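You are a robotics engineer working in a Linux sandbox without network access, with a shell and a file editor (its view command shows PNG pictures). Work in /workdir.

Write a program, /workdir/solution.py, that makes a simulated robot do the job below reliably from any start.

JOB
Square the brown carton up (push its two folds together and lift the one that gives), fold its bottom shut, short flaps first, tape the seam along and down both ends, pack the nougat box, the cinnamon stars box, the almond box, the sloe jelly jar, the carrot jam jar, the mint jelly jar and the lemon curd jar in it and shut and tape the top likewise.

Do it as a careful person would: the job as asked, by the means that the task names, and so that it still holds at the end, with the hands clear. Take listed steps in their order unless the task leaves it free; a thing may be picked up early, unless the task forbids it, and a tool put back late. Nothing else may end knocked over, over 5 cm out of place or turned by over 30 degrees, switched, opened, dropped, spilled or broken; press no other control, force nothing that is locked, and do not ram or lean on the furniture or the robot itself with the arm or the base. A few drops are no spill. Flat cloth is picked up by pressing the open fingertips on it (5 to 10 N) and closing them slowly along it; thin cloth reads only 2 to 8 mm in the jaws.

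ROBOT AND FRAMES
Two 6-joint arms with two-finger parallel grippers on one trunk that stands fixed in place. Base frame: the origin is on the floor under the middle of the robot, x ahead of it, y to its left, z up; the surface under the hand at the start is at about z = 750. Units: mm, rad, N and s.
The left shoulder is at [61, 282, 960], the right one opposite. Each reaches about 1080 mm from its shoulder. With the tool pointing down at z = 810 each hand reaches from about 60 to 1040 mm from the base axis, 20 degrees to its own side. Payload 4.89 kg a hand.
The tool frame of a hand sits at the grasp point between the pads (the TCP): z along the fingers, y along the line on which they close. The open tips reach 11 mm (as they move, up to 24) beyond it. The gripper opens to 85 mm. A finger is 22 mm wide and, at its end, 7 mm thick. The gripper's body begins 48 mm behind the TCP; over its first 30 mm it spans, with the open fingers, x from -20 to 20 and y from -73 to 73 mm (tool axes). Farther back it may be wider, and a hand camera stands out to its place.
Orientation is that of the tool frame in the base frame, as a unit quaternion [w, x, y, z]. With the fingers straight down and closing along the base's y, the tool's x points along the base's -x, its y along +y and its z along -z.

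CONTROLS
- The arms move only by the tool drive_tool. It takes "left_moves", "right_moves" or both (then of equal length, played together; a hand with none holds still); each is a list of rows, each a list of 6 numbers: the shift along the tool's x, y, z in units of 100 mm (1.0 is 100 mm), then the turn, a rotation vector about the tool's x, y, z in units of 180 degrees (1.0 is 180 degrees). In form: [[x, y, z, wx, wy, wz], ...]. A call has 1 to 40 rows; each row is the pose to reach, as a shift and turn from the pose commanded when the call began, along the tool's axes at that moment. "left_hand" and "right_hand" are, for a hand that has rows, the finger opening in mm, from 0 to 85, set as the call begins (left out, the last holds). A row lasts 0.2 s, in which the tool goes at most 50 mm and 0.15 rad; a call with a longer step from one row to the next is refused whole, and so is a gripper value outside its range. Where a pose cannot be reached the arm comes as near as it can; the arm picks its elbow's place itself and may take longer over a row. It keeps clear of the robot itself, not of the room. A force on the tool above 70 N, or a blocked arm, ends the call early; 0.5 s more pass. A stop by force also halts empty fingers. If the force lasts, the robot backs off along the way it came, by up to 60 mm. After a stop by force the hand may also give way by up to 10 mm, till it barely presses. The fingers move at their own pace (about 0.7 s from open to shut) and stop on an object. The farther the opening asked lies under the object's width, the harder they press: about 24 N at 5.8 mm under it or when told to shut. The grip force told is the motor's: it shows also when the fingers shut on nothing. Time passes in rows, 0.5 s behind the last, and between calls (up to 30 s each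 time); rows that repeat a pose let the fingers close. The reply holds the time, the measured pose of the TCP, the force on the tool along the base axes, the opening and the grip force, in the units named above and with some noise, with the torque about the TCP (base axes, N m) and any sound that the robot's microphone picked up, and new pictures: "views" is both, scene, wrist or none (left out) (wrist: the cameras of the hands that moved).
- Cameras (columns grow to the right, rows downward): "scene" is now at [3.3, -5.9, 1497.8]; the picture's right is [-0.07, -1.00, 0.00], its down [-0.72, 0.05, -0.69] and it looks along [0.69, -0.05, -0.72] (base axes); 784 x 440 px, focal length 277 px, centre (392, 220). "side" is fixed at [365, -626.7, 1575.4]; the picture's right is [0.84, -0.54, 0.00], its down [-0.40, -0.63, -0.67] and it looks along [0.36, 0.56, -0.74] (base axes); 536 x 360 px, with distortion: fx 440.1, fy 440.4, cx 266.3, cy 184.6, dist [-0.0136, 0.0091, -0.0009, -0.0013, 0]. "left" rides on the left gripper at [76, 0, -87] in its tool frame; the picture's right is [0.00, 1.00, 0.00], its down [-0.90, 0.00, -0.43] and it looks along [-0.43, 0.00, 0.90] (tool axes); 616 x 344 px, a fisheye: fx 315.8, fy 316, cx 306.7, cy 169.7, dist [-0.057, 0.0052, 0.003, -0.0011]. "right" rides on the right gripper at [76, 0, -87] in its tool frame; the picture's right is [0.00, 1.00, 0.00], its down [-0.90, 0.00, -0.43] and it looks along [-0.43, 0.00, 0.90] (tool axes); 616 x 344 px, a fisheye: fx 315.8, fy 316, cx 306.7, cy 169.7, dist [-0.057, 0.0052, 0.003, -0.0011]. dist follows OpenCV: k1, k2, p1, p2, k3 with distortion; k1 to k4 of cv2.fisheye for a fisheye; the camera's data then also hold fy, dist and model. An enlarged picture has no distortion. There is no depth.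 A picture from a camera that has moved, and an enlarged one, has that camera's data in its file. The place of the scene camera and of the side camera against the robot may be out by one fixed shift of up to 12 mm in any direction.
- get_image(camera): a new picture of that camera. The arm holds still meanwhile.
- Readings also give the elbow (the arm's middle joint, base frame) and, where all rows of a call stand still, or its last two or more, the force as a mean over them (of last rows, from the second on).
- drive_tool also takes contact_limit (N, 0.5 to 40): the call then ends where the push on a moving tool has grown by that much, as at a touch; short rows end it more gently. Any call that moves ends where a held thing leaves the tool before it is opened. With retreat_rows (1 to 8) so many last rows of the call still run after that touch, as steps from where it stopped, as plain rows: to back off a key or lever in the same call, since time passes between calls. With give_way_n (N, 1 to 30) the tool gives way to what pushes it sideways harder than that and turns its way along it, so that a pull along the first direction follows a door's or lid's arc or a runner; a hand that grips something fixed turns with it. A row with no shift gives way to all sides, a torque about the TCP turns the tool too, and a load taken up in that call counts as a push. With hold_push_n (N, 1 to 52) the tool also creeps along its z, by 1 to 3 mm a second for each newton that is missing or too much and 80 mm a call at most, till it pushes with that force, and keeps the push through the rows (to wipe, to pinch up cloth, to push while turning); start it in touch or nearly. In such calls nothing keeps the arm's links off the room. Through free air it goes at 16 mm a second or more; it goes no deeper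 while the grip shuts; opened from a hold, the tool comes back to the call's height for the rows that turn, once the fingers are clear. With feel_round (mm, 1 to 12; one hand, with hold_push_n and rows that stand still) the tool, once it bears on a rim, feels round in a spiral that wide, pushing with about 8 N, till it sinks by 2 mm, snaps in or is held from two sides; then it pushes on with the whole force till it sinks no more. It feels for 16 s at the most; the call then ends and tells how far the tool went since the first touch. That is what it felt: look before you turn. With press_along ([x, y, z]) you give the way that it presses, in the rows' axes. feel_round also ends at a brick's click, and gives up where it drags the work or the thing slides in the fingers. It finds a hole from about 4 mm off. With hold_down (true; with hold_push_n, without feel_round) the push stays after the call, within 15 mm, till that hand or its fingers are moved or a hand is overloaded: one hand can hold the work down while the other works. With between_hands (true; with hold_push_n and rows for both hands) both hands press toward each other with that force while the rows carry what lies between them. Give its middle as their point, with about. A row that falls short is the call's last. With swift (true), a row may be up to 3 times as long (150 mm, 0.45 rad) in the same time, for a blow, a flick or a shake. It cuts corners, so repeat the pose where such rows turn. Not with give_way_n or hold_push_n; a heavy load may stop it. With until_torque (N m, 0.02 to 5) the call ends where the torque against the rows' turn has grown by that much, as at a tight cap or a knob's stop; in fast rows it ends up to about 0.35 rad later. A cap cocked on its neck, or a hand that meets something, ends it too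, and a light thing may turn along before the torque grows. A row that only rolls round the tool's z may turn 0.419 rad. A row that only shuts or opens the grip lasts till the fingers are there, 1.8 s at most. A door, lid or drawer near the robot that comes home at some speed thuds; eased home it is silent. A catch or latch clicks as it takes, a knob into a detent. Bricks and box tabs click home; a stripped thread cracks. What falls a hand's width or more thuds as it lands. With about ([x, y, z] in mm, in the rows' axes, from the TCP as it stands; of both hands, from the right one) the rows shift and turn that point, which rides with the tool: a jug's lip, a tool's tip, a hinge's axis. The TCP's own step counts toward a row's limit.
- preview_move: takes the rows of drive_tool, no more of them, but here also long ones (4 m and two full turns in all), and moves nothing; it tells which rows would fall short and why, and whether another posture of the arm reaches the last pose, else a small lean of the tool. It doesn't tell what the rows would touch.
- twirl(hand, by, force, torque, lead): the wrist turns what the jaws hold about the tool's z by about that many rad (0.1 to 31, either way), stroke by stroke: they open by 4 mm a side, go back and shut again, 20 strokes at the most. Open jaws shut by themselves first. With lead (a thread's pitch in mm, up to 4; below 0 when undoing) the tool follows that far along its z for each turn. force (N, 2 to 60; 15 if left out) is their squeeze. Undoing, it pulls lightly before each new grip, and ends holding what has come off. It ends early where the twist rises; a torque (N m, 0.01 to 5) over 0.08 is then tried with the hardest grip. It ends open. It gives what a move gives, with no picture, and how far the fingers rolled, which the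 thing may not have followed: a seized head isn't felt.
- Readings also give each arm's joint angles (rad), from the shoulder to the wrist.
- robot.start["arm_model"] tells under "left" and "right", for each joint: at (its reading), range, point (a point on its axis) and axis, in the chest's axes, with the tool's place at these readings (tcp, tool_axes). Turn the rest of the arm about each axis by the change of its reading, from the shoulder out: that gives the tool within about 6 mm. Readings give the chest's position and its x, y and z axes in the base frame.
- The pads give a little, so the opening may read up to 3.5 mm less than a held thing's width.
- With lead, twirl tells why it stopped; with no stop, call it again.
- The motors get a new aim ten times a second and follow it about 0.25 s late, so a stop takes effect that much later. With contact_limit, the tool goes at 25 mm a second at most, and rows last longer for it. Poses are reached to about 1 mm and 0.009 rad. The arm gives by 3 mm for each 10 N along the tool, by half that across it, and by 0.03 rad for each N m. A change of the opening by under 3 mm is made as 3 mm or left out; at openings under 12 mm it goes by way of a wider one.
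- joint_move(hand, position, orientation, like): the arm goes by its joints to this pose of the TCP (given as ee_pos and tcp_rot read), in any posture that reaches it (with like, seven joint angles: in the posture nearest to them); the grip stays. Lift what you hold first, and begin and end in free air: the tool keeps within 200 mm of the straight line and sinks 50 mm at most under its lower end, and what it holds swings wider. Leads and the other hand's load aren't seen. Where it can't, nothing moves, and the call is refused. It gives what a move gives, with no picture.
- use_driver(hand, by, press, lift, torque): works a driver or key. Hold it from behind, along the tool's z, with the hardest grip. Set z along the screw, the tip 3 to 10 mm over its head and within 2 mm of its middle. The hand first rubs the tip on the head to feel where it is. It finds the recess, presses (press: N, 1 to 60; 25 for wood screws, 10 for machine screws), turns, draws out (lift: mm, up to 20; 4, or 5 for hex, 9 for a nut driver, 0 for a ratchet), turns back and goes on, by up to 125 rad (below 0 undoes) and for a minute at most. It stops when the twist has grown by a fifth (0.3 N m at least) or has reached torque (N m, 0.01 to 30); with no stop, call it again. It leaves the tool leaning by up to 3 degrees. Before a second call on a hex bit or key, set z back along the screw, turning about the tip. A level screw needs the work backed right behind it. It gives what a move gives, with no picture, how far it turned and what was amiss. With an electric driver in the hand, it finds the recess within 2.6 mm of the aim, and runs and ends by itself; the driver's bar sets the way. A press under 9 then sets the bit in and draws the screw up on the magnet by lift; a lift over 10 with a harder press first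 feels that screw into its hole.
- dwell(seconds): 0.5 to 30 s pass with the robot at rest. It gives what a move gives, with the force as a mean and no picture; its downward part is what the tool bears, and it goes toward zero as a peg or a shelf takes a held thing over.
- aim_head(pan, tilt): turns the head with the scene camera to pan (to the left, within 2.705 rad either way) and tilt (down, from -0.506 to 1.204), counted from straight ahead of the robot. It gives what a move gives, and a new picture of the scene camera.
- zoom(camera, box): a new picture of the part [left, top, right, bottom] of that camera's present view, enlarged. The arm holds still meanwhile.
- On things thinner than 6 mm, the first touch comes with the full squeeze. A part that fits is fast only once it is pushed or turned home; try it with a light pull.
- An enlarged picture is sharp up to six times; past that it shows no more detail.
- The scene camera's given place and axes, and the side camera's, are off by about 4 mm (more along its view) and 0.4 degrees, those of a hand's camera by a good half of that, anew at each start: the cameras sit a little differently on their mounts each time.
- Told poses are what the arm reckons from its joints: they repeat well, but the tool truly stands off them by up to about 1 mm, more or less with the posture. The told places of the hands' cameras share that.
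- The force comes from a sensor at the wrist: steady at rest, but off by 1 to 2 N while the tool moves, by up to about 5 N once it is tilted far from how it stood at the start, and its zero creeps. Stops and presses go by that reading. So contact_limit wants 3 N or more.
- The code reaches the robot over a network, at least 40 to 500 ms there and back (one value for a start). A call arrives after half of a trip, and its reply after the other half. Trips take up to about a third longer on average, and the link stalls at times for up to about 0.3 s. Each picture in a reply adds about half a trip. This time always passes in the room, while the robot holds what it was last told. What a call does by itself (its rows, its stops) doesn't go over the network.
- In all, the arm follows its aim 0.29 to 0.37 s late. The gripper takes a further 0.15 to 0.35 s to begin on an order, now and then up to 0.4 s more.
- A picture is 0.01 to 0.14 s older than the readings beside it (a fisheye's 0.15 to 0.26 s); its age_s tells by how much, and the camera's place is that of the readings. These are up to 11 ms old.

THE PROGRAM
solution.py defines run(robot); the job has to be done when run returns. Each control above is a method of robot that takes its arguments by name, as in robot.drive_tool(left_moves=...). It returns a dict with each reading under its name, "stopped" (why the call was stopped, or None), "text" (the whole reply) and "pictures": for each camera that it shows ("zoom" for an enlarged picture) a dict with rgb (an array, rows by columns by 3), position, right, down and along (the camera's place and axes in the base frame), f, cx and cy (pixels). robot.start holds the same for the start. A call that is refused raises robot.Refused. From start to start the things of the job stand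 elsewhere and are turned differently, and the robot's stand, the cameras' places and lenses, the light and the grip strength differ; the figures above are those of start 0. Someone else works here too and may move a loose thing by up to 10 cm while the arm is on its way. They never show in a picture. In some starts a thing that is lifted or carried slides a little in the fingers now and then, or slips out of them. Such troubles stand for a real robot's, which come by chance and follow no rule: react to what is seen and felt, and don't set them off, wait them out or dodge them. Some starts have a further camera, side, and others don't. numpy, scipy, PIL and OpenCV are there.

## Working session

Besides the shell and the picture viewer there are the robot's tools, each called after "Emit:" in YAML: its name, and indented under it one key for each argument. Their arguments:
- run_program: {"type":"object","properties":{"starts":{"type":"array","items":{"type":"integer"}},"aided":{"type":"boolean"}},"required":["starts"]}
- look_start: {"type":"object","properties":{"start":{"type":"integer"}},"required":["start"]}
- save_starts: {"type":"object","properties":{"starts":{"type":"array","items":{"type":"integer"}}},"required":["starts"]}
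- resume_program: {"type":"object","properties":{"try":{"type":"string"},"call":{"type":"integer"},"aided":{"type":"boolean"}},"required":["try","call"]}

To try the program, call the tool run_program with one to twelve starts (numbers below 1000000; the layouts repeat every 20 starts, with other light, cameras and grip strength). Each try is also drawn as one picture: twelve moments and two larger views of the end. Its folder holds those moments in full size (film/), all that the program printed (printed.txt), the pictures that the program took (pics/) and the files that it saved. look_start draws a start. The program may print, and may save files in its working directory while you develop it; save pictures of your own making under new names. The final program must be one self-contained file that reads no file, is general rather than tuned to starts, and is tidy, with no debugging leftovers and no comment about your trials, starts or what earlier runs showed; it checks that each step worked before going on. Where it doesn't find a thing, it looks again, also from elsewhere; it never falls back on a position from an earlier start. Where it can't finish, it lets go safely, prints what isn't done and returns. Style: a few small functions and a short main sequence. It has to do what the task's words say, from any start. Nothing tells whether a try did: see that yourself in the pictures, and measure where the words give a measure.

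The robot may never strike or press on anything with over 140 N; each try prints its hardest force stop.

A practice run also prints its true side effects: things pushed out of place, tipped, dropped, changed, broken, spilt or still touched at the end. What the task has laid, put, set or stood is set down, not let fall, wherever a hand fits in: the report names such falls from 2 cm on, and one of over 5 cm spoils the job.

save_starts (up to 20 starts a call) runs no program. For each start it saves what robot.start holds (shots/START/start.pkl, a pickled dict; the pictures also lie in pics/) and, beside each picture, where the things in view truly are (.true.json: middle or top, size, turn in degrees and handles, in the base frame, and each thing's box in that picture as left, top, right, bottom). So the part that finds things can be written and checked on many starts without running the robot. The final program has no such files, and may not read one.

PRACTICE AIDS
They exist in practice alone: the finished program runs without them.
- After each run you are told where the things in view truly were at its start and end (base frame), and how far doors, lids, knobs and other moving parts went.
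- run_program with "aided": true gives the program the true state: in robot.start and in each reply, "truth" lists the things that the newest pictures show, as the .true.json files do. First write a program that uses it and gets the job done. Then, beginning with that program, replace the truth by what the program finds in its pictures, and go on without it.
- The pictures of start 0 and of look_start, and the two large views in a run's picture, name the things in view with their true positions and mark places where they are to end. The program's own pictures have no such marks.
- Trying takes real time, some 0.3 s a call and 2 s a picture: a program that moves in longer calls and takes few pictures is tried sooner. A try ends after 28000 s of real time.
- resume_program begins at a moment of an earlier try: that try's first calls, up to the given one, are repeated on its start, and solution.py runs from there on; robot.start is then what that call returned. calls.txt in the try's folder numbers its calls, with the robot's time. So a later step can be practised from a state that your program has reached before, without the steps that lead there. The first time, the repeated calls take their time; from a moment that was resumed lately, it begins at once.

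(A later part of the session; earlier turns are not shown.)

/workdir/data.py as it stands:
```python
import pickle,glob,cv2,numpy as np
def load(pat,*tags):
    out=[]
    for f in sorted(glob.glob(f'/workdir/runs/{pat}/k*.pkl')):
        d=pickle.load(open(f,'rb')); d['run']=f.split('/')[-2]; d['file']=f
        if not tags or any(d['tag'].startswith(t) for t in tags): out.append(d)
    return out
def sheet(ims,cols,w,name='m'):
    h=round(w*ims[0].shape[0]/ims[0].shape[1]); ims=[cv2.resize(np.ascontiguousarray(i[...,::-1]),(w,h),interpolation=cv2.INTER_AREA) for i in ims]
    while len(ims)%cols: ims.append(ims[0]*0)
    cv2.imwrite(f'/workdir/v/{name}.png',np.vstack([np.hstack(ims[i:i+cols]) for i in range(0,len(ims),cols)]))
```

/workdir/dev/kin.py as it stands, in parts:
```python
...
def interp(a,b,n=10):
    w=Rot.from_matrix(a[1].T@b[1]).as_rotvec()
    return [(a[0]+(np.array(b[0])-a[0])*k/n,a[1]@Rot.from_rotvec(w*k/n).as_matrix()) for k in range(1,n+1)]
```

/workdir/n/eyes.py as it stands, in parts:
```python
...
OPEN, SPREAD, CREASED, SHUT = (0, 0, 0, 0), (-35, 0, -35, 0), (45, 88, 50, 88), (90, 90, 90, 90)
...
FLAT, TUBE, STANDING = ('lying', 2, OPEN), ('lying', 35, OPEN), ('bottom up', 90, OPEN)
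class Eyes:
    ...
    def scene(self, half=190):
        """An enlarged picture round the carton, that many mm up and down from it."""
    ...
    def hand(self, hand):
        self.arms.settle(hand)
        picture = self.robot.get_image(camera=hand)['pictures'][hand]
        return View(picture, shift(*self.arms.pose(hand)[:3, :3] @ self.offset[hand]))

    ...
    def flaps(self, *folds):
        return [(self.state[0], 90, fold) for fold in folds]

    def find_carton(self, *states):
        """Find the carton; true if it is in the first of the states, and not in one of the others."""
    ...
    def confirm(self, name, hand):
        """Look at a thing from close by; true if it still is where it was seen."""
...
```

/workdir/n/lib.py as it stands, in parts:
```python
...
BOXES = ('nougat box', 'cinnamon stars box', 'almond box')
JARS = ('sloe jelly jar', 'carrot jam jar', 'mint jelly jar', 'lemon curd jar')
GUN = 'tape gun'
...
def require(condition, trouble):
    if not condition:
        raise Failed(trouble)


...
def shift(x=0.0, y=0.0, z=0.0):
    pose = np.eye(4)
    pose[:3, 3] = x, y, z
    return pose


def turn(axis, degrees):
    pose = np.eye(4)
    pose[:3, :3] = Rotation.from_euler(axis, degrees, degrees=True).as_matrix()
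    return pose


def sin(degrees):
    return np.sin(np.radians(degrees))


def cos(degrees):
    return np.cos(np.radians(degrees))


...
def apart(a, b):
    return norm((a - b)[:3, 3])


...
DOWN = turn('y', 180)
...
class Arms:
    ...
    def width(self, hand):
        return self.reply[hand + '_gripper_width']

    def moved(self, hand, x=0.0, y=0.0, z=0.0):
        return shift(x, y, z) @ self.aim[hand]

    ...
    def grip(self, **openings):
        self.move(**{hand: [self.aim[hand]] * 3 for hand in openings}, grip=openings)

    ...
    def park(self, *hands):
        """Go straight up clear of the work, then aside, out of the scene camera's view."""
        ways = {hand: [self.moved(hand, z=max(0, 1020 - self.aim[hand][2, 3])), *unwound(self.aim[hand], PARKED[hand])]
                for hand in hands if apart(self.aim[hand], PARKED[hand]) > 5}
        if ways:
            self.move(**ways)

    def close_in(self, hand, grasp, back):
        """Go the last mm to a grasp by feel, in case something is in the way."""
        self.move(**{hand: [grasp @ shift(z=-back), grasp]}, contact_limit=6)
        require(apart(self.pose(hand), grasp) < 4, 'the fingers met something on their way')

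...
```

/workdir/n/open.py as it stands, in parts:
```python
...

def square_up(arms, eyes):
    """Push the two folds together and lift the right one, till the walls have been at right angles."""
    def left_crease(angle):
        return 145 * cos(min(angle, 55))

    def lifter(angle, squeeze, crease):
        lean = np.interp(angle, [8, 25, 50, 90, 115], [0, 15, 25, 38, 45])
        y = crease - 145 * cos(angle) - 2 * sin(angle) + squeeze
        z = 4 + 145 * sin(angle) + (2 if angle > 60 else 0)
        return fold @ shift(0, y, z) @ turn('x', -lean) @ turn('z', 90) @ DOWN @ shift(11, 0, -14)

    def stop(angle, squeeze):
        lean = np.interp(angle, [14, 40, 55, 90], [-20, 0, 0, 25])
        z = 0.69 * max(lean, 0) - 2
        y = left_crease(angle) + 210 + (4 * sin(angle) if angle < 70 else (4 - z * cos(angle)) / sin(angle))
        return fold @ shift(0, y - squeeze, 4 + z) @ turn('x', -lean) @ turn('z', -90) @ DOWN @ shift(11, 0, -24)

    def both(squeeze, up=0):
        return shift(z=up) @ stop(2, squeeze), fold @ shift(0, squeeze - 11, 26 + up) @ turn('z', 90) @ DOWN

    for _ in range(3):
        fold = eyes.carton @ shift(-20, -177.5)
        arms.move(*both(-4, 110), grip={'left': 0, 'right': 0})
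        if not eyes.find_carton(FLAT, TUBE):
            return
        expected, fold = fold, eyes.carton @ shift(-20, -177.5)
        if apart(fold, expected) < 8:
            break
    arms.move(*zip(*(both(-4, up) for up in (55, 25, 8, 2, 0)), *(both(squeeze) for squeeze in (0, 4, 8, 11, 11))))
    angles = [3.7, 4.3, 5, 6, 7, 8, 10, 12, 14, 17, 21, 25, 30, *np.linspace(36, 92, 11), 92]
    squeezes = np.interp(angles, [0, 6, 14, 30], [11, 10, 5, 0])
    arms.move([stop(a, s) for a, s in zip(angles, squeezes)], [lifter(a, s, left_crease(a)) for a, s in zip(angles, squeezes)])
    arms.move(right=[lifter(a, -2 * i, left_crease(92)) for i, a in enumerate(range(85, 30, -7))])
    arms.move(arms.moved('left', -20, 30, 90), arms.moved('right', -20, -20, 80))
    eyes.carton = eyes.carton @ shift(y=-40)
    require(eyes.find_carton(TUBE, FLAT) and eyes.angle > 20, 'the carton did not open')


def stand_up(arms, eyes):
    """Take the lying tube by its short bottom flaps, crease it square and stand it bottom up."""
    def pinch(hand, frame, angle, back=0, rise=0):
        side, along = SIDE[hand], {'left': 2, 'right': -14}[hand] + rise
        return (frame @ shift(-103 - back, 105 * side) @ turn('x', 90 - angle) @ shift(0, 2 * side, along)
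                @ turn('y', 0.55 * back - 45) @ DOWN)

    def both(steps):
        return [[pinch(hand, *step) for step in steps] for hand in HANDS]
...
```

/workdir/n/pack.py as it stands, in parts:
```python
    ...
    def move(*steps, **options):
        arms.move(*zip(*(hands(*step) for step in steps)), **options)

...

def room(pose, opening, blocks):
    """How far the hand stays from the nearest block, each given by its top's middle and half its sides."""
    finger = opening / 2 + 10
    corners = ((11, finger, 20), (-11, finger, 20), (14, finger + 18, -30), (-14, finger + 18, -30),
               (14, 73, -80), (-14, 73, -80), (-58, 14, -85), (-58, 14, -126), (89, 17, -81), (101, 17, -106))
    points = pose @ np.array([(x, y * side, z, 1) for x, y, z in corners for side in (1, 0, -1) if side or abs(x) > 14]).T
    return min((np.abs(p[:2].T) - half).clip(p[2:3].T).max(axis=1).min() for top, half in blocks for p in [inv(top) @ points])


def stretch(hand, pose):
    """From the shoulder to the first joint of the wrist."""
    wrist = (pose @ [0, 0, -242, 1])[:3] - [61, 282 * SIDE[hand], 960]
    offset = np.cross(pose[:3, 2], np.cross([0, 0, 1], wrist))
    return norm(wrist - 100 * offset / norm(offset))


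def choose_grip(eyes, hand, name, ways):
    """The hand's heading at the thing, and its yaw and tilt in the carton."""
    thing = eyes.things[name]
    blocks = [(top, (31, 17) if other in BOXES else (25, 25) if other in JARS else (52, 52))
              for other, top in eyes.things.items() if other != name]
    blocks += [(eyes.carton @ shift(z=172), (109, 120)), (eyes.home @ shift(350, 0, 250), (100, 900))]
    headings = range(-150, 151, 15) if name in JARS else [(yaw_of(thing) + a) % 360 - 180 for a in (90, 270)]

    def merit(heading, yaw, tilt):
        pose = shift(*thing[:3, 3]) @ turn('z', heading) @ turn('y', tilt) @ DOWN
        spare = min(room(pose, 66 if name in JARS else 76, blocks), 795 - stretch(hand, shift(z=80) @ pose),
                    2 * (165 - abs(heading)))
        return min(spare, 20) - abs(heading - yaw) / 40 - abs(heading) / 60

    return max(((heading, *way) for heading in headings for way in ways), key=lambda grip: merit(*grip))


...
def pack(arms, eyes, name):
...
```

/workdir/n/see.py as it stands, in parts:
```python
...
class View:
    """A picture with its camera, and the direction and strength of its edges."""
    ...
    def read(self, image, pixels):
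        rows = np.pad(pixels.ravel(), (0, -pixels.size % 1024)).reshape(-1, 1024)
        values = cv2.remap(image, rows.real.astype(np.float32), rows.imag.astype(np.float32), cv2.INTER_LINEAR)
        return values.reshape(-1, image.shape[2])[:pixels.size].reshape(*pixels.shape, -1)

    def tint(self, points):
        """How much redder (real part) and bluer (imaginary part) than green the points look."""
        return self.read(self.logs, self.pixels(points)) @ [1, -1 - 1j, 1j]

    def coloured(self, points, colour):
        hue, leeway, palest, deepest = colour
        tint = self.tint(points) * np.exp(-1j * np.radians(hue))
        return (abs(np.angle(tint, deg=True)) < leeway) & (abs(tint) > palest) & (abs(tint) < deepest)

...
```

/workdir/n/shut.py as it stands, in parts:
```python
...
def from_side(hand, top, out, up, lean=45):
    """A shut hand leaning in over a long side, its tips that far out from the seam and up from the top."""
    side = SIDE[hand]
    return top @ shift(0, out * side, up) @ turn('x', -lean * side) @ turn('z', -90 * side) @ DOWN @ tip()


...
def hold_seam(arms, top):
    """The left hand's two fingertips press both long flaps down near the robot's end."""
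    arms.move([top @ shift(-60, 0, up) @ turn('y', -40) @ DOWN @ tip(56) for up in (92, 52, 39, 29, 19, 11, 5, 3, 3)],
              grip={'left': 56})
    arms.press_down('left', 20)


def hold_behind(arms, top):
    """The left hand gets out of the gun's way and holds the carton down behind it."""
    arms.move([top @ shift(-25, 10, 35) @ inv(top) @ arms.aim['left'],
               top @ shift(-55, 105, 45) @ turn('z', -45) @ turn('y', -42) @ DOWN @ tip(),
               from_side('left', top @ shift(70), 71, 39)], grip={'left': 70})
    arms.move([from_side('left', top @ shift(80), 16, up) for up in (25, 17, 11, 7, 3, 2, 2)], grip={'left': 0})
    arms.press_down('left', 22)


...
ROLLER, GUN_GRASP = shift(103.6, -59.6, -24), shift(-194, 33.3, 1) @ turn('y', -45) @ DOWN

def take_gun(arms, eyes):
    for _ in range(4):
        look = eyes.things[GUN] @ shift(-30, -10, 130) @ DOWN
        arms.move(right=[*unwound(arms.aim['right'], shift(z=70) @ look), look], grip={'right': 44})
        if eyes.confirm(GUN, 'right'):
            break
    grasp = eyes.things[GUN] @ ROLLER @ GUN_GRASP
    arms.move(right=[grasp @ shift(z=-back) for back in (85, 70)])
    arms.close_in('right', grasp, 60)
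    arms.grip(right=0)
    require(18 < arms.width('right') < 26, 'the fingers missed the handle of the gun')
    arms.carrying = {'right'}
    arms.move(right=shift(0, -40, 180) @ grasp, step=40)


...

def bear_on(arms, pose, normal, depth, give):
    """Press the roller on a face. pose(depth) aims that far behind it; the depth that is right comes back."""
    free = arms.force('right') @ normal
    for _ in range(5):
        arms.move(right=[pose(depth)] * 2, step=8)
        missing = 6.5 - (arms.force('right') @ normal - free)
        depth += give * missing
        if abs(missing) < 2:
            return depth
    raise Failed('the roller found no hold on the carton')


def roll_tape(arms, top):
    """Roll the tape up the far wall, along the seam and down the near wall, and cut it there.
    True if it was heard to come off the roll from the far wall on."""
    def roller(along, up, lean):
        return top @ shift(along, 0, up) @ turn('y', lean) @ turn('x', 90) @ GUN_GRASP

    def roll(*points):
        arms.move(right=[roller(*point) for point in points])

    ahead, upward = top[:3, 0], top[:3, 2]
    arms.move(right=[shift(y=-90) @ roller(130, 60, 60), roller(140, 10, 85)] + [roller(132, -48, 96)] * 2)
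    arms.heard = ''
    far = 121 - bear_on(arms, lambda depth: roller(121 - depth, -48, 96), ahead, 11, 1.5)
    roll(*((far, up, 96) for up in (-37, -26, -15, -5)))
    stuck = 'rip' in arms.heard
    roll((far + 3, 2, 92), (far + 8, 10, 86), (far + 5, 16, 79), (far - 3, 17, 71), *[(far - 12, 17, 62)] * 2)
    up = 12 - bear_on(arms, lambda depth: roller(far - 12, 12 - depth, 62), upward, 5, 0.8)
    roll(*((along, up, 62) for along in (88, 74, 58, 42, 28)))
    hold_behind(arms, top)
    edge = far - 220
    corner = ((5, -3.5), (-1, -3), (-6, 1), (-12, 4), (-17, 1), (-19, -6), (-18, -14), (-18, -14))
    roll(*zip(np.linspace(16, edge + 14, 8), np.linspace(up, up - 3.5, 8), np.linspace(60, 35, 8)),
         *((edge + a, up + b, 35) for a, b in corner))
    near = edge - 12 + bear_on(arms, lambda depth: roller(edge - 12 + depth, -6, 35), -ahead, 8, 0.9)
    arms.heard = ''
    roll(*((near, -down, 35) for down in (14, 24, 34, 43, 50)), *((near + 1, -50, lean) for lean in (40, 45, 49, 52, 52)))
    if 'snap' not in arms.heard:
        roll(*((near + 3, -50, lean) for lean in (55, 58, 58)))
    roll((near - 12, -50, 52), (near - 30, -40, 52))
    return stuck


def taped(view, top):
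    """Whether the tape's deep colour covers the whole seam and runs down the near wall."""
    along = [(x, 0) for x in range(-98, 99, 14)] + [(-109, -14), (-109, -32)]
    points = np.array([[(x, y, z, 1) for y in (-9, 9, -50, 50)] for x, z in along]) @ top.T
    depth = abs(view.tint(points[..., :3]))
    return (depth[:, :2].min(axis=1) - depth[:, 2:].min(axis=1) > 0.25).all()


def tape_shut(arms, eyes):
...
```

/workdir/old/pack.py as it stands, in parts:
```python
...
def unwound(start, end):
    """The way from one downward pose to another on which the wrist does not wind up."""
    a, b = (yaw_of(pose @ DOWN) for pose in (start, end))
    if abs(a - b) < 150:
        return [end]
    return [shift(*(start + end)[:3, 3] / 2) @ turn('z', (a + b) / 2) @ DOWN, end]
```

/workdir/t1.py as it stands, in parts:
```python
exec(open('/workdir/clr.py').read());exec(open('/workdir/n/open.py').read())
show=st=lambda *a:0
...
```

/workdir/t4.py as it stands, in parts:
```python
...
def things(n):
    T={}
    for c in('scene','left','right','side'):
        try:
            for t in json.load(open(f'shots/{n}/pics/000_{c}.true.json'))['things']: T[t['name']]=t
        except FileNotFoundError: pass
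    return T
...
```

```bash
cd /workdir; grep -E "^==|Trouble|meant|taped" runs/036_start49/log.txt | cut -c1-150; grep -B6 -A14 "Trouble" runs/035_start49/log.txt | cut -c1-190 | head -64; sed -n '/== gun/,/== pick/p' runs/035_start49/log.txt | cut -c1-170
```

```text
== set the cameras #0 t0 w0
== find the things #15 t24 w179
== square the carton up #17 t24 w205
Trouble: stopped in row 20 (right hand): the force on the tool passed its limit at 76 N (the readings are from after the stop); the commanded pose is 
== stand it bottom up #33 t64 w720
== fold the bottom shut #43 t96 w1126
== tape the bottom #52 t126 w1383
   taped True
== turn the carton over #86 t193 w2033
== open the top #100 t224 w2259
== pack the nougat box #104 t234 w2328
   meant 557.3 48.2 830.0 [557.0, 47.0, 796.0] 0
== pack the cinnamon stars box #117 t260 w2504
   meant 557.3 -43.9 830.0 [557.0, -45.0, 796.0] 0
== pack the almond box #130 t286 w2686
   meant 557.7 1.9 830.0 [558.0, 2.0, 796.0] 0
== pack the sloe jelly jar #144 t312 w2868
   meant 492.3 -26.8 834.0 [492.0, -28.0, 801.0] 0
== pack the carrot jam jar #164 t353 w3138
   meant 622.0 31.5 834.0 [622.0, 33.0, 801.0] 0
== pack the mint jelly jar #177 t378 w3310
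   meant 491.8 31.9 834.0 [491.0, 32.0, 801.0] 0
== pack the lemon curd jar #190 t403 w3496
Trouble: stopped in row 5 (left hand): the held thing left the tool; the commanded pose is now the measured one
   meant 622.9 -23.8 834.0 [623.0, -24.0, 801.0] 0
== clear the carton #213 t445 w3761
== fold the bottom shut #214 t448 w3775
== tape the bottom #223 t471 w3962
   taped True
== clear the carton #256 t539 w4462
The carton is packed and taped.
   top almond wrist q61 [749.1 -387.5 822.0] err [0.1 1.5 y0.0]
  #68 t109 R5 [750.3 -386.3 829.5] F[-0.3 4.2 11.6] w80.0 g5.9 
   #68 ~ almond box [749.0, -389.0, 792.0] -> [753.0, -359.0, 790.0] yaw 70.0 tilt 0
  #69 t112 R3 [749.9 -386.9 826.1] F[0.9 1.9 6.0] w61.2 g3.0 
   #69 ~ almond box [753.0, -359.0, 790.0] -> [745.0, -381.0, 791.0] yaw 70.0 tilt 0
  #72 t114 R17 [748.4 -388.3 872.3] F[0.0 0.6 -0.5] w59.3 g0.5 ['stopped in row 3 (right hand): the held thing left the tool; the commanded pose is now the measured one']
Trouble: stopped in row 3 (right hand): the held thing left the tool; the commanded pose is now the measured one
  #76 t118 L3 [539.8 359.9 1129.6] F[-0.5 -0.2 0.5] w75.2 g0.2 R3 [748.4 -388.2 872.7] F[-0.2 0.7 0.4] w69.2 g0.0 
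  #77 t119 L1 [539.9 360.1 1160.0] F[-0.3 -0.3 0.4] w75.2 g0.1 R1 [748.0 -388.0 902.4] F[0.3 0.3 0.1] w69.2 g0.0 
  #78 t122 L13 [540.0 360.0 1129.6] F[-0.3 -0.1 0.6] w75.2 g0.1 R13 [540.2 -319.2 1129.7] F[0.0 0.0 0.0] w69.2 g0.1 
  #79 t125 R12 [748.7 -387.3 933.9] F[0.4 0.4 0.8] w77.1 g0.0 
   top almond wrist q59 [744.6 -379.6 822.0] err [-0.4 1.4 y-0.4]
  #82 t128 R5 [744.5 -380.0 824.2] F[0.6 -0.1 0.4] w77.1 g0.0 
  #83 t130 R3 [744.7 -380.2 824.4] F[0.3 0.2 1.1] w60.0 g4.6 
  #86 t136 R17 [606.9 16.0 920.8] F[0.5 0.3 -0.1] w60.0 g4.9 
   #86 ~ almond box [745.0, -381.0, 791.0] -> [607.0, 16.0, 888.0] yaw -1.0 tilt 0
  #89 t142 R17 [744.7 -379.1 844.4] F[0.0 0.5 -0.2] w60.0 g4.3 
   #89 ~ almond box [607.0, 16.0, 888.0] -> [745.0, -380.0, 812.0] yaw 69.0 tilt 0
  #93 t145 R1 [744.9 -380.0 823.8] F[0.0 0.8 0.8] w60.0 g5.2 ["stopped in row 1 (right hand): the force on the tool changed by as much as was asked; the commanded pose now lies on the row's 
   #93 ~ almond box [745.0, -380.0, 812.0] -> [745.0, -380.0, 792.0] yaw 69.0 tilt 0
  #94 t147 R3 [744.9 -380.0 823.8] F[-0.2 0.6 0.9] w74.5 g0.0 
--
  #148 t230 L10 [741.7 299.2 928.1] F[0.8 -0.4 -0.3] w65.2 g0.0 
   top lemon  wrist q42 [785.3 278.5 826.0] err [0.3 1.5 lemon]
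  #151 t233 L5 [786.3 278.3 827.8] F[0.2 0.8 0.3] w65.2 g0.0 
  #152 t235 L3 [786.2 278.3 827.9] F[0.4 0.7 0.4] w49.6 g29.4 
  #155 t238 L15 [760.4 278.5 1000.5] F[1.1 0.3 -0.9] w12.0 g1.9 ['stopped in row 6 (left hand): the held thing left the tool; the commanded pose is now the measured one']
   #155 ~ lemon curd jar [785.0, 277.0, 794.0] -> [846.0, 278.0, 775.0] yaw -90.0 tilt 90
Trouble: stopped in row 6 (left hand): the held thing left the tool; the commanded pose is now the measured one
  #159 t242 L3 [760.6 278.3 1000.7] F[1.2 0.4 -0.9] w10.1 g0.0 R3 [540.2 -319.6 1130.4] F[0.2 0.3 0.4] w84.4 g0.1 
  #160 t243 L1 [748.4 284.8 1027.5] F[1.1 0.3 -1.1] w10.1 g0.1 R1 [540.4 -319.5 1160.2] F[0.2 0.3 -0.6] w84.4 g0.1 
  #161 t245 L7 [540.0 360.7 1129.7] F[-0.6 -0.1 0.0] w10.1 g0.1 R7 [540.5 -319.1 1130.6] F[0.2 0.3 0.1] w84.4 g0.0 
  #162 t247 L8 [742.7 302.4 927.7] F[0.3 0.1 0.1] w65.5 g0.1 
   top lemon  wrist q19 None
  #165 t252 L7 [541.4 359.5 1128.6] F[0.1 0.1 0.3] w65.5 g0.1 
   top lemon  scene q24 None
  #167 t255 L8 [660.6 279.7 1059.8] F[-0.3 0.4 0.5] w65.5 g0.0 R8 [660.2 -279.6 1060.2] F[0.9 0.5 0.3] w84.4 g0.0 
   top lemon  wrist q21 None
  #172 t260 L4 [499.4 280.2 1059.4] F[0.7 0.3 0.3] w65.5 g0.0 R4 [500.0 -280.2 1059.6] F[0.9 0.5 0.4] w84.4 g0.0 
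  #177 t264 L5 [660.2 280.3 1059.9] F[0.5 0.4 -0.4] w65.5 g0.0 R5 [659.7 -279.7 1060.1] F[1.5 -0.1 -2.0] w84.4 g0.2 
   top lemon  wrist q15 None
   top lemon  wrist q12 None
Trouble: the lemon curd jar was not found
  #182 t270 L3 [660.7 280.4 1059.1] F[0.8 0.5 -0.5] w75.6 g0.0 R3 [659.3 -279.7 1060.3] F[1.0 0.2 -1.7] w84.4 g0.0 
  #183 t271 L1 [643.5 280.6 1084.1] F[0.9 0.6 -1.0] w75.6 g0.0 R1 [642.7 -279.6 1084.9] F[1.0 -0.3 -1.7] w84.7 g0.1 
  #184 t274 L10 [540.8 359.4 1129.6] F[-0.3 -0.3 0.6] w75.6 g0.0 R10 [539.6 -320.2 1130.4] F[0.8 1.0 0.3] w84.4 g0.0 
  #185 t276 L8 [744.5 302.2 927.2] F[0.5 0.2 -0.5] w65.5 g0.0 
   top lemon  wrist q15 None
  #188 t280 L7 [539.5 359.4 1129.9] F[0.3 -0.1 0.4] w65.5 g0.1 
   top lemon  scene q22 None
  #190 t282 L8 [660.3 279.3 1059.9] F[-0.2 0.0 0.9] w65.5 g0.0 R8 [660.2 -280.9 1060.4] F[-0.1 0.7 0.0] w84.4 g0.0 
   top lemon  wrist q22 None
  #195 t287 L4 [499.6 280.1 1059.1] F[-0.4 -0.5 0.7] w65.5 g0.1 R4 [499.8 -278.8 1058.9] F[0.9 0.6 0.5] w84.4 g0.0 
  #200 t292 L5 [660.3 280.1 1060.0] F[1.4 0.2 -0.8] w65.5 g0.0 R5 [660.1 -280.8 1060.0] F[1.1 -0.4 -2.0] w84.4 g0.1 
   top lemon  wrist q21 None
   top lemon  wrist q11 None
Trouble: the lemon curd jar was not found
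  #205 t296 L3 [660.1 280.1 1060.2] F[0.8 0.1 -0.7] w75.6 g0.0 R3 [659.7 -280.7 1060.2] F[1.1 -0.3 -2.0] w84.4 g0.0 
  #206 t298 L1 [642.9 279.8 1084.8] F[1.1 -0.1 -0.7] w75.6 g0.1 R1 [643.7 -280.8 1084.6] F[0.8 -0.3 -1.5] w84.4 g0.0 
  #207 t301 L10 [540.4 359.8 1130.2] F[0.3 -0.1 0.3] w75.6 g0.1 R10 [539.9 -319.5 1129.7] F[0.4 1.1 0.4] w84.4 g0.0 
Not done: pick lemon curd jar; park
END w1563
== gun #17 t24 w110
  #18 t31 R9 [615.3 -253.0 945.3] F[0.2 0.4 0.1] w44.5 g0.0 
   top tape g wrist q65 [644.8 -240.7 815.0] err [-1.1 2.2 y0.2]
  #21 t35 R10 [555.8 -271.7 792.4] F[1.0 -0.1 -2.1] w44.5 g0.1 
  #22 t37 R3 [555.6 -271.9 792.3] F[1.9 -0.8 -2.0] w22.0 g29.7 
  #23 t39 R5 [556.8 -311.0 971.6] F[1.1 -0.2 -6.2] w22.0 g29.7 
   #23 ~ red tape gun [608.0, -254.0, 791.0] -> [603.0, -292.0, 922.0] yaw 2.0 tilt 29
  #25 t44 R16 [556.6 -312.1 971.4] F[0.9 0.1 -5.9] w22.0 g29.6 
  #27 t46 R7 [555.5 -271.5 804.7] F[-3.3 -2.6 31.3] w22.0 g29.2 
   #27 ~ red tape gun [603.0, -292.0, 922.0] -> [613.0, -252.0, 791.0] yaw 3.0 tilt 0
  #28 t50 R3 [554.9 -271.6 804.9] F[0.7 0.1 -2.5] w44.5 g0.1 
  #29 t51 R4 [516.5 -271.2 962.1] F[1.3 -0.1 -2.2] w44.5 g0.1 
== pick nougat box #30 t51 w266
```

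```bash
cd /workdir; sed -n '/== pack the sloe/,/== pack the carrot/p; /== pack the lemon/,/== clear/p' runs/036_start49/log.txt | sed "s/\['stops so far: 1, the hardest at 76 N'\]//" | cut -c1-190; grep -B3 -A2 -h "held thing left" runs/035_start{40,53}/log.txt | grep -v Trouble | cut -c1-150; grep -h -A3 "held thing left" runs/035_start{40,53}/log.txt | grep "~"
```

```text
== pack the sloe jelly jar #144 t312 w2868
  #145 t318 R20 [540.2 -320.0 1130.1] F[0.2 0.5 0.5] w68.8 g0.0 
  #146 t322 L17 [707.7 370.8 877.3] F[-0.1 0.2 0.8] w65.2 g0.0 
   #146 ~ sloe jelly jar [686.0, 359.0, 794.0] -> [644.0, 342.0, 794.0] yaw -115.0 tilt 0
   #147 ~ sloe jelly jar [644.0, 342.0, 794.0] -> [616.0, 332.0, 794.0] yaw -116.0 tilt 0
   top sloe j wrist q11 None
  #149 t327 L15 [539.4 361.1 1130.1] F[0.4 -0.1 0.4] w65.2 g0.1 
   top sloe j scene q42 [617.1 332.4 826.0] err [1.1 0.4 sloe ]
  #151 t328 L1 [540.0 360.6 1129.0] F[0.2 -0.5 0.2] w65.2 g0.0 
  #152 t332 L13 [641.1 332.4 877.3] F[-0.2 -0.2 0.7] w65.2 g0.1 
   top sloe j wrist q57 [616.4 332.8 826.0] err [0.4 0.8 sloe ]
  #155 t336 L2 [616.2 333.2 828.2] F[0.1 0.6 0.5] w65.2 g0.0 
  #156 t338 L3 [616.2 333.0 828.4] F[0.1 0.3 1.0] w49.6 g29.3 
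   carton True upright (-35, 0, -35, 0) [557.1 2.6 0.3 88.9] err [-0.9 3.1 0.3 -1.1] q31 | Kt-36 Kb90 lb90 rb90 fb90 ft-35
  #158 t343 L17 [492.6 -26.7 926.7] F[0.1 0.3 -0.6] w49.6 g29.0 
   #158 ~ sloe jelly jar [616.0, 332.0, 794.0] -> [492.0, -27.0, 892.0] yaw -80.0 tilt 0
  #159 t345 L2 [492.9 -26.6 913.1] F[0.4 0.7 -1.1] w49.6 g30.0 
   #159 ~ sloe jelly jar [492.0, -27.0, 892.0] -> [492.0, -27.0, 879.0] yaw -80.0 tilt 0
  #160 t349 L2 [492.7 -27.2 835.8] F[0.0 0.4 1.4] w49.6 g30.0 ['stops so far: 1, the hardest at 76 N', "stopped in row 2 (left hand): the force on the tool changed by as much as was asked; t
   #160 ~ sloe jelly jar [492.0, -27.0, 879.0] -> [492.0, -28.0, 801.0] yaw -80.0 tilt 0
  #161 t350 L3 [492.7 -27.2 835.9] F[0.2 0.7 1.0] w56.8 g0.0 
  #162 t352 L4 [511.6 -16.7 985.7] F[0.2 0.2 0.1] w56.8 g0.0 
   top sloe j wrist q49 [492.7 -27.1 834.0] err [0.7 0.9 sloe ]
   meant 492.3 -26.8 834.0 [492.0, -28.0, 801.0] 0
== pack the carrot jam jar #164 t353 w3138
== pack the lemon curd jar #190 t403 w3496
  #191 t406 L12 [763.8 288.1 878.0] F[0.9 0.2 -0.6] w64.8 g0.0 
   top lemon  wrist q34 [786.3 277.9 826.0] err [1.3 0.9 lemon]
  #194 t411 L2 [786.9 277.6 827.7] F[0.9 0.8 -0.2] w64.8 g0.1 
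  #195 t413 L3 [786.7 277.5 827.8] F[0.8 0.1 -0.2] w49.6 g30.0 
   carton True upright (-35, 0, -35, 0) [558.2 4.7 0.5 88.9] err [0.2 3.2 0.5 -1.1] q32 | Kt-36 Kb90 lb90 rb90 fb90 ft-35
  #197 t416 L16 [746.1 278.5 967.0] F[1.2 0.3 -1.0] w3.6 g1.3 ['stops so far: 1, the hardest at 76 N', 'stopped in row 5 (left hand): the held thing left the tool; the commanded pose is now 
   #197 ~ lemon curd jar [785.0, 277.0, 794.0] -> [781.0, 267.0, 794.0] yaw -153.0 tilt 0
Trouble: stopped in row 5 (left hand): the held thing left the tool; the commanded pose is now the measured one
  #198 t417 L3 [746.1 278.3 967.3] F[1.2 0.3 -0.3] w14.1 g0.1 R3 [540.1 -319.9 1130.1] F[0.4 0.5 1.1] w78.8 g0.0 
  #199 t418 L1 [733.9 284.4 994.9] F[1.0 0.3 -0.8] w14.1 g0.0 R1 [540.6 -319.5 1159.8] F[0.1 0.0 0.7] w78.8 g0.1 
  #200 t420 L6 [539.6 359.7 1131.0] F[0.6 -0.1 -0.5] w14.1 g0.0 R6 [540.4 -319.7 1130.0] F[0.6 0.3 0.7] w78.8 g0.1 
  #201 t423 L10 [765.3 288.8 877.9] F[1.0 -0.1 0.0] w64.8 g0.1 
   top lemon  wrist q40 [782.0 268.9 826.0] err [1.0 1.9 lemon]
  #204 t428 L2 [782.0 269.0 827.5] F[1.0 0.2 0.2] w64.8 g0.2 
  #205 t430 L3 [782.0 269.2 827.7] F[0.8 0.6 0.1] w49.2 g29.6 
   carton True upright (-35, 0, -35, 0) [557.7 4.7 0.4 88.9] err [-0.3 3.2 0.4 -1.1] q32 | Kt-36 Kb90 lb90 rb90 fb90 ft-35
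  #207 t435 L16 [622.4 -23.8 925.9] F[0.6 0.5 -1.8] w49.2 g30.3 
   #207 ~ lemon curd jar [781.0, 267.0, 794.0] -> [622.0, -25.0, 892.0] yaw -159.0 tilt 0
  #208 t436 L2 [623.0 -23.6 911.8] F[0.6 0.1 -1.5] w49.2 g29.1 
   #208 ~ lemon curd jar [622.0, -25.0, 892.0] -> [623.0, -25.0, 878.0] yaw -159.0 tilt 0
  #209 t440 L2 [623.0 -23.3 834.9] F[0.8 0.1 -0.2] w49.2 g29.3 ['stops so far: 1, the hardest at 76 N', "stopped in row 2 (left hand): the force on the tool changed by as much as was asked; 
   #209 ~ lemon curd jar [623.0, -25.0, 878.0] -> [623.0, -24.0, 801.0] yaw -159.0 tilt 0
  #210 t442 L3 [623.0 -23.3 834.9] F[0.9 0.0 -0.5] w57.6 g0.1 
   #210 ~ carrot jam jar [623.0, 31.0, 802.0] -> [623.0, 34.0, 801.0] yaw 65.0 tilt 0
  #211 t444 L4 [603.3 -15.3 985.5] F[0.9 0.0 -0.9] w57.6 g0.1 
   top lemon  wrist q45 [623.3 -23.2 834.0] err [0.3 0.8 lemon]
   meant 622.9 -23.8 834.0 [623.0, -24.0, 801.0] 0
== clear the carton #213 t445 w3761
   top nougat wrist q55 [593.6 -337.9 822.0] err [-0.4 -2.9 y-0.4]
  #34 t56 R5 [593.9 -337.7 824.0] F[-0.5 0.3 0.8] w77.4 g0.0 
  #35 t58 R3 [593.8 -337.7 824.2] F[-0.3 0.3 0.9] w61.1 g2.4 
  #38 t61 R18 [604.7 -251.7 1014.8] F[0.8 -0.6 0.6] w60.5 g0.1 ['heard: thud', 'stopped in row 9 (right hand): the held thing left the tool; the comma
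  #42 t64 L3 [540.1 359.7 1129.9] F[0.4 -0.7 -0.2] w75.2 g0.1 R3 [604.8 -251.7 1014.5] F[0.8 -0.6 0.3] w70.4 g0.0 
  #43 t65 L1 [540.3 359.6 1160.2] F[0.1 -0.3 -0.4] w75.2 g0.1 R1 [603.9 -258.1 1043.9] F[-0.1 0.0 0.2] w70.4 g0.0 
--
   top nougat wrist q52 [594.0 -338.1 822.0] err [-0.0 -2.1 y-1.3]
  #48 t71 R5 [593.9 -338.3 823.7] F[-0.4 -0.6 0.8] w77.4 g0.1 
  #49 t73 R3 [593.9 -338.4 823.9] F[-0.3 -0.5 1.6] w61.1 g2.0 
  #52 t76 R18 [598.0 -307.9 1013.8] F[0.3 -0.8 0.8] w60.5 g0.0 ['heard: thud', 'stopped in row 7 (right hand): the held thing left the tool; the comma
  #56 t79 L3 [540.0 359.6 1130.3] F[0.3 -0.7 -0.3] w85.1 g0.1 R3 [597.8 -307.4 1013.9] F[-0.2 -0.6 0.8] w70.4 g0.1 
  #57 t80 L1 [540.5 359.8 1159.9] F[0.8 -0.3 -1.0] w85.1 g0.0 R1 [596.7 -313.7 1043.8] F[0.2 -0.5 -0.4] w70.4 g0.1 
--
   top sloe j wrist q59 [677.4 386.3 826.0] err [0.4 -0.7 sloe ]
  #86 t145 L5 [677.2 385.9 828.1] F[-0.9 -1.8 -1.1] w65.4 g0.0 
  #87 t147 L3 [677.1 386.0 828.3] F[-0.9 -1.4 -1.1] w49.8 g13.2 
  #90 t150 L16 [677.7 386.6 1007.9] F[-0.6 -1.8 -1.2] w46.7 g0.1 ['stopped in row 6 (left hand): the held thing left the tool; the commanded pose is n
   #90 ~ sloe jelly jar [677.0, 387.0, 794.0] -> [683.0, 378.0, 794.0] yaw 111.0 tilt 0
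  #94 t154 L3 [677.7 386.6 1008.1] F[-0.4 -1.3 -0.9] w56.6 g0.1 R3 [539.8 -320.4 1129.6] F[0.9 0.2 0.4] w84.4 g0.0 
  #95 t155 L1 [688.7 392.6 1035.0] F[-0.7 -1.8 -1.0] w56.6 g0.3 R1 [539.9 -320.1 1159.6] F[1.1 0.6 -0.2] w84.4 g0.1 
   #90 ~ sloe jelly jar [677.0, 387.0, 794.0] -> [683.0, 378.0, 794.0] yaw 111.0 tilt 0
```

```bash
cd /workdir; cat > t_gun.py <<'E'
from data import *
exec(open('n/lib.py').read()+open('n/see.py').read())
for d in load('036_start4[19]','held'):
    v=View(d['pic']); t=v.logs[:,270:340]@[1,-1-1j,1j]
    red=((abs(np.angle(t*np.exp(1j*np.radians(12)),deg=True))<25)&(abs(t)>0.35)).mean(axis=1)>0.6
    g=d['known']['red tape gun']
    print(d['run'],d['n'],d['tag'],g['yaw'],g['tilt'],red.argmax(),red[:100].sum(), np.angle(t[60].mean(),deg=True).round(),abs(t[60].mean()).round(2), abs(t[:40].mean(axis=1))[::4].round(1))
E
python3 t_gun.py
```

```text
036_start41 61 held grip 3.0 0 0 100 -24.0 1.14 [0.7 1.  1.  1.  1.1 1.2 1.2 1.2 1.2 1.2]
036_start41 64 held lift 3.0 0 1 99 -26.0 1.19 [0.8 1.  1.2 1.2 1.2 1.2 1.2 1.2 1.2 1.2]
036_start41 69 held far 179.0 90 1 96 -17.0 0.85 [0.4 0.5 0.4 0.5 0.6 0.7 0.7 0.7 0.7 0.7]
036_start41 84 held end -13.0 86 0 100 -11.0 0.98 [0.9 0.9 0.9 1.  1.  1.  1.  1.1 1.  1. ]
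036_start41 101 held grip 3.0 0 0 100 -26.0 1.05 [0.9 1.  1.1 1.1 1.1 1.1 1.1 1.1 1.1 1.1]
036_start41 104 held lift 3.0 0 0 100 -25.0 1.17 [1.1 1.2 1.2 1.2 1.2 1.2 1.2 1.2 1.2 1.2]
036_start41 109 held far 145.0 93 23 74 -17.0 0.95 [0.4 0.4 0.4 0.3 0.3 0.3 0.6 0.5 0.4 0.5]
036_start41 123 held end -7.0 89 0 100 -10.0 1.01 [0.9 1.  1.  1.  1.  1.1 1.1 1.1 1.1 1. ]
036_start41 258 held grip 3.0 0 3 97 -24.0 1.0 [0.5 0.8 0.9 0.9 1.  1.  1.  1.  1.  1. ]
036_start41 261 held lift 3.0 0 3 97 -26.0 1.19 [0.6 1.  1.2 1.2 1.2 1.2 1.2 1.2 1.2 1.2]
036_start41 266 held far 176.0 90 2 93 -17.0 0.82 [0.4 0.5 0.4 0.3 0.5 0.6 0.6 0.6 0.7 0.7]
036_start41 281 held end -3.0 90 0 100 -14.0 0.98 [0.8 0.9 1.  1.  1.1 1.1 1.1 1.2 1.2 1.2]
036_start49 59 held grip 0.0 0 0 100 -23.0 0.95 [0.9 1.  1.  1.  1.  1.  1.  1.  1.  1. ]
036_start49 62 held lift 1.0 1 0 100 -24.0 1.09 [0.9 1.1 1.1 1.1 1.1 1.1 1.1 1.1 1.1 1.1]
036_start49 66 held far 166.0 91 0 100 -12.0 1.15 [0.9 0.8 0.8 1.  1.  1.  1.  1.1 1.1 1.1]
036_start49 79 held end -10.0 88 0 100 -10.0 1.05 [1.2 1.3 1.3 1.3 1.3 1.3 1.3 1.3 1.2 1.1]
036_start49 230 held grip 1.0 0 0 100 -23.0 0.96 [1. 1. 1. 1. 1. 1. 1. 1. 1. 1.]
036_start49 233 held lift 1.0 0 0 100 -23.0 1.09 [1.1 1.1 1.1 1.1 1.1 1.1 1.1 1.1 1.1 1.1]
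036_start49 237 held far 176.0 90 0 100 -12.0 1.1 [0.7 0.8 0.9 0.9 0.9 0.9 1.  1.  1.  1. ]
036_start49 250 held end -2.0 90 0 100 -13.0 1.07 [1.1 1.1 1.2 1.2 1.2 1.3 1.3 1.3 1.3 1.3]
```

```bash
cd /workdir; cp -r n old2; python3 - <<'E'
import re
def sub(f,a,b):
    s=open(f).read(); assert s.count(a)==1,(f,a,s.count(a)); open(f,'w').write(s.replace(a,b))
s=open('n/open.py').read()
a=s.index('def square_up'); b=s.index('def stand_up')
new='''def square_up(arms, eyes):
    """Push the two folds together and lift the right one, till the walls have been at right angles."""
    def right_fold():
        return eyes.carton @ shift(y=-105 - 72.5 * cos(eyes.angle))

    def lifter(angle, squeeze, most=0):
        lean = np.interp(angle, [8, 25, 50, 90], [0, 15, 25, 38])
        y = 145 * cos(min(max(angle, most), 55)) - 145 * cos(angle) - 2 * sin(angle) + squeeze
        z = max(12, 4 + 145 * sin(angle)) + 2 * (angle > 60)
        return right_fold() @ shift(-20, y, z) @ turn('x', -lean) @ turn('z', 90) @ DOWN @ shift(11, 0, -14)

    def pusher(angle, squeeze, along, pitch):
        lean = np.interp(angle, [55, 90], [0, 25])
        z = 22 * sin(lean) + 7 * abs(sin(pitch)) - 2
        y = 145 * cos(min(angle, 55)) + 210 + (4 * sin(angle) if angle < 70 else (4 - z * cos(angle)) / sin(angle))
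        return (right_fold() @ shift(along, y - squeeze, 4 + z) @ turn('x', -lean) @ turn('y', pitch)
                @ turn('z', -90) @ DOWN @ shift(11, 0, -24))

    def both(angle, squeeze, up=0):
        way = max(((-20, 0), (-36, -20), (10, 0), (36, 20)), key=lambda way: min(8, room(pusher(2, -4, *way), 0, blocks(eyes))))
        return shift(z=up) @ pusher(angle, squeeze, *way), shift(z=up) @ lifter(angle, squeeze)

    for _ in range(3):
        arms.move(*both(eyes.angle, -4, 110), grip={'left': 0, 'right': 0})
        expected = eyes.carton
        eyes.find_carton(FLAT, TUBE)
        if apart(eyes.carton, expected) < 8:
            break
    if eyes.angle > 30:
        return
    angles = np.maximum(eyes.angle, [3.7, 4.3, 5, 6, 7, 8, 10, 12, 14, 17, 21, 25, 30, *np.linspace(36, 92, 11), 92])
    squeezes = np.interp(angles, [0, 6, 14, 30], [11.5, 10, 5, 0])
    try:
        arms.move(*zip(*(both(eyes.angle, -4, up) for up in (55, 25, 8, 2, 0)),
                       *(both(eyes.angle, part * squeezes[0]) for part in (0, 0.4, 0.75, 1, 1))))
        arms.move(*zip(*map(both, angles, squeezes)))
        arms.move(right=[lifter(angle, -2 * k, 92) for k, angle in enumerate(range(85, 30, -7))])
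    finally:
        arms.move([arms.moved('left', 0, 4), arms.moved('left', -20, 20, 90)],
                  [arms.moved('right', 0, -15), arms.moved('right', -20, -25, 80)])
    eyes.carton = eyes.carton @ shift(y=-40)
    eyes.find_carton(TUBE, FLAT)
    require(eyes.angle > 25, 'the carton did not open')


'''
open('n/open.py','w').write(s[:a]+new+s[b:])

# room and blocks move in front of the squaring
p=open('n/pack.py').read()
a=p.index('def room'); b=p.index('def stretch')
room=p[a:b]; p=p[:a]+p[b:]
old=p[p.index("    blocks = [(top, (31, 17)"):p.index("    headings = range(-150")]
p=p.replace(old,"    others = blocks(eyes, name) + [(eyes.carton @ shift(z=172), (109, 120))]\n").replace("66 if name in JARS else 76, blocks)","66 if name in JARS else 76, others)")
open('n/pack.py','w').write(p)
bl='''def blocks(eyes, but=None):
    """What stands in the hands' way, each as its top's middle and half its sides: loose things, and the leaflet behind."""
    return [(top, (31, 17) if name in BOXES else (25, 25) if name in JARS else (52, 52))
            for name, top in eyes.things.items() if name != but] + [(eyes.home @ shift(350, 0, 250), (100, 900))]


'''
room=room.replace('the nearest block, each given by its top\'s middle and half its sides','the nearest of the blocks').replace('opening, blocks)','opening, others)').replace('in blocks for','in others for')
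sub('n/open.py','def square_up',bl+room+'def square_up')

sub('n/shut.py',"from_side('left', top @ shift(70), 71, 39)], grip={'left': 70})","from_side('left', top @ shift(70), 71, 39)], grip={'left': 0})")
sub('n/shut.py',"for up in (25, 17, 11, 7, 3, 2, 2)], grip={'left': 0})","for up in (25, 17, 11, 7, 3, 2, 2)])")
s=open('n/shut.py').read()
a=s.index('def take_gun'); b=s.index('def bear_on')
s=s[:a]+'''def roller_at(top, along, up, lean, aside=0):
    """The hand's pose that holds the gun over the seam with its roller there."""
    return top @ shift(along, aside, up) @ turn('y', lean) @ turn('x', 90) @ GUN_GRASP


def take_gun(arms, eyes):
    """Lift the gun by its handle; its grasp on the board comes back."""
    for _ in range(4):
        look = eyes.things[GUN] @ shift(-30, -10, 130) @ DOWN
        arms.move(right=[*unwound(arms.aim['right'], shift(z=70) @ look), look], grip={'right': 44})
        if eyes.confirm(GUN, 'right'):
            break
    grasp = eyes.things[GUN] @ ROLLER @ GUN_GRASP
    arms.move(right=[grasp @ shift(z=-back) for back in (85, 70)])
    arms.close_in('right', grasp, 60)
    arms.grip(right=0)
    require(18 < arms.width('right') < 26, 'the fingers missed the handle of the gun')
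    arms.carrying = {'right'}
    arms.move(right=[shift(0, -40, 180) @ grasp, roller_at(eyes.top(), -30, 60, 52, -170)], step=40)
    return grasp


def gun_sits_straight(view):
    """The end of the handle fills the hand's picture nearly to the top, unless the gun has tipped in the fingers."""
    rays = np.array([(x, y, 30) for x in range(-3, 4) for y in (-13.5, -13, -12.5)])
    return view.coloured(view.eye + rays @ view.axes, (-15, 25, 0.2, 3)).mean() > 0.4


def put_gun_back(arms, top, grasp):
    arms.move(right=[roller_at(top, -30, 60, 52, -170), shift(0, -40, 180) @ grasp]
              + [shift(z=z) @ grasp for z in (90, 60, 40, 25, 10, 3, 0)])
    arms.carrying = set()
    arms.grip(right=44)
    arms.move(right=[grasp @ shift(z=-40), shift(-40, 0, 170) @ grasp])


'''+s[b:]
a=s.index('def roll_tape')
s=s[:a]+'''def roll_tape(arms, top):
    """Roll the tape up the far wall, along the seam and down the near wall, and cut it there."""
    def roll(*points):
        arms.move(right=[roller_at(top, *point) for point in points])

    ahead, upward = top[:3, 0], top[:3, 2]
    roll((130, 60, 60, -90), (140, 10, 85), (132, -48, 96), (132, -48, 96))
    far = 121 - bear_on(arms, lambda depth: roller_at(top, 121 - depth, -48, 96), ahead, 11, 1.5)
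    roll(*((far, up, 96) for up in (-37, -26, -15, -5)))
    roll((far + 3, 2, 92), (far + 8, 10, 86), (far + 5, 16, 79), (far - 3, 17, 71), *[(far - 12, 17, 62)] * 2)
    up = 12 - bear_on(arms, lambda depth: roller_at(top, far - 12, 12 - depth, 62), upward, 5, 0.8)
    roll(*((along, up, 62) for along in (88, 74, 58, 42, 28)))
    hold_behind(arms, top)
    edge = far - 220
    corner = ((5, -3.5), (-1, -3), (-6, 1), (-12, 4), (-17, 1), (-19, -6), (-18, -14), (-18, -14))
    roll(*zip(np.linspace(16, edge + 14, 8), np.linspace(up, up - 3.5, 8), np.linspace(60, 35, 8)),
         *((edge + a, up + b, 35) for a, b in corner))
    near = edge - 12 + bear_on(arms, lambda depth: roller_at(top, edge - 12 + depth, -6, 35), -ahead, 8, 0.9)
    arms.heard = ''
    roll(*((near, -down, 35) for down in (14, 24, 34, 43, 50)), *((near + 1, -50, lean) for lean in (40, 45, 49, 52, 52)))
    if 'snap' not in arms.heard:
        roll(*((near + 3, -50, lean) for lean in (55, 58, 58)))
    roll((near - 12, -50, 52), (near - 30, -40, 52))


def taped(view, top, places):
    """Whether the tape's deep colour shows on both sides of the seam at all these places (along, up)."""
    points = np.array([[(x, y, z, 1) for y in (-9, 9, -50, 50)] for x, z in places]) @ top.T
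    depth = abs(view.tint(points[..., :3]))
    return (depth[:, :2].min(axis=1) - depth[:, 2:].min(axis=1) > 0.25).all()


def check_tape(arms, eyes):
    eyes.find_carton(*eyes.flaps(SHUT, CREASED))
    top = eyes.top()
    require(taped(eyes.scene(), top, [(x, 0) for x in range(-98, 99, 14)] + [(-109, -14), (-109, -32)]),
            'the tape does not lie all along the seam and down the near end')
    behind = top @ shift(120, 20, 90) @ turn('z', -150) @ DOWN
    arms.move([shift(-60, 120, 40) @ behind, behind])
    view = eyes.hand('left')
    arms.park('left')
    require(taped(view, top, [(109, -14), (109, -30)]), 'the tape does not go down the far end')


def tape_shut(arms, eyes):
    grasp = take_gun(arms, eyes)
    for _ in range(2):
        if gun_sits_straight(eyes.hand('right')):
            break
        put_gun_back(arms, eyes.top(), grasp)
        take_gun(arms, eyes)
    try:
        eyes.find_carton(*eyes.flaps(CREASED, SHUT))
        hold_seam(arms, eyes.top())
        roll_tape(arms, eyes.top())
    finally:
        if arms.carrying:
            arms.move([arms.moved('left', z=12), arms.moved('left', 0, 60, 70), arms.moved('left', -60, 190, 150)],
                      [arms.aim['right'], arms.moved('right', 10, -120, 45)])
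            put_gun_back(arms, eyes.top(), grasp)
    check_tape(arms, eyes)


'''
open('n/shut.py','w').write(s)
E
tail -5 n/shut.py | cat -A | tail -4; head -3 n/pack.py | cat -A
```

```text
            put_gun_back(arms, eyes.top(), grasp)$
    check_tape(arms, eyes)$
$
$
$
# ---------------------------------------------------------------- turning over and packing$
$
```

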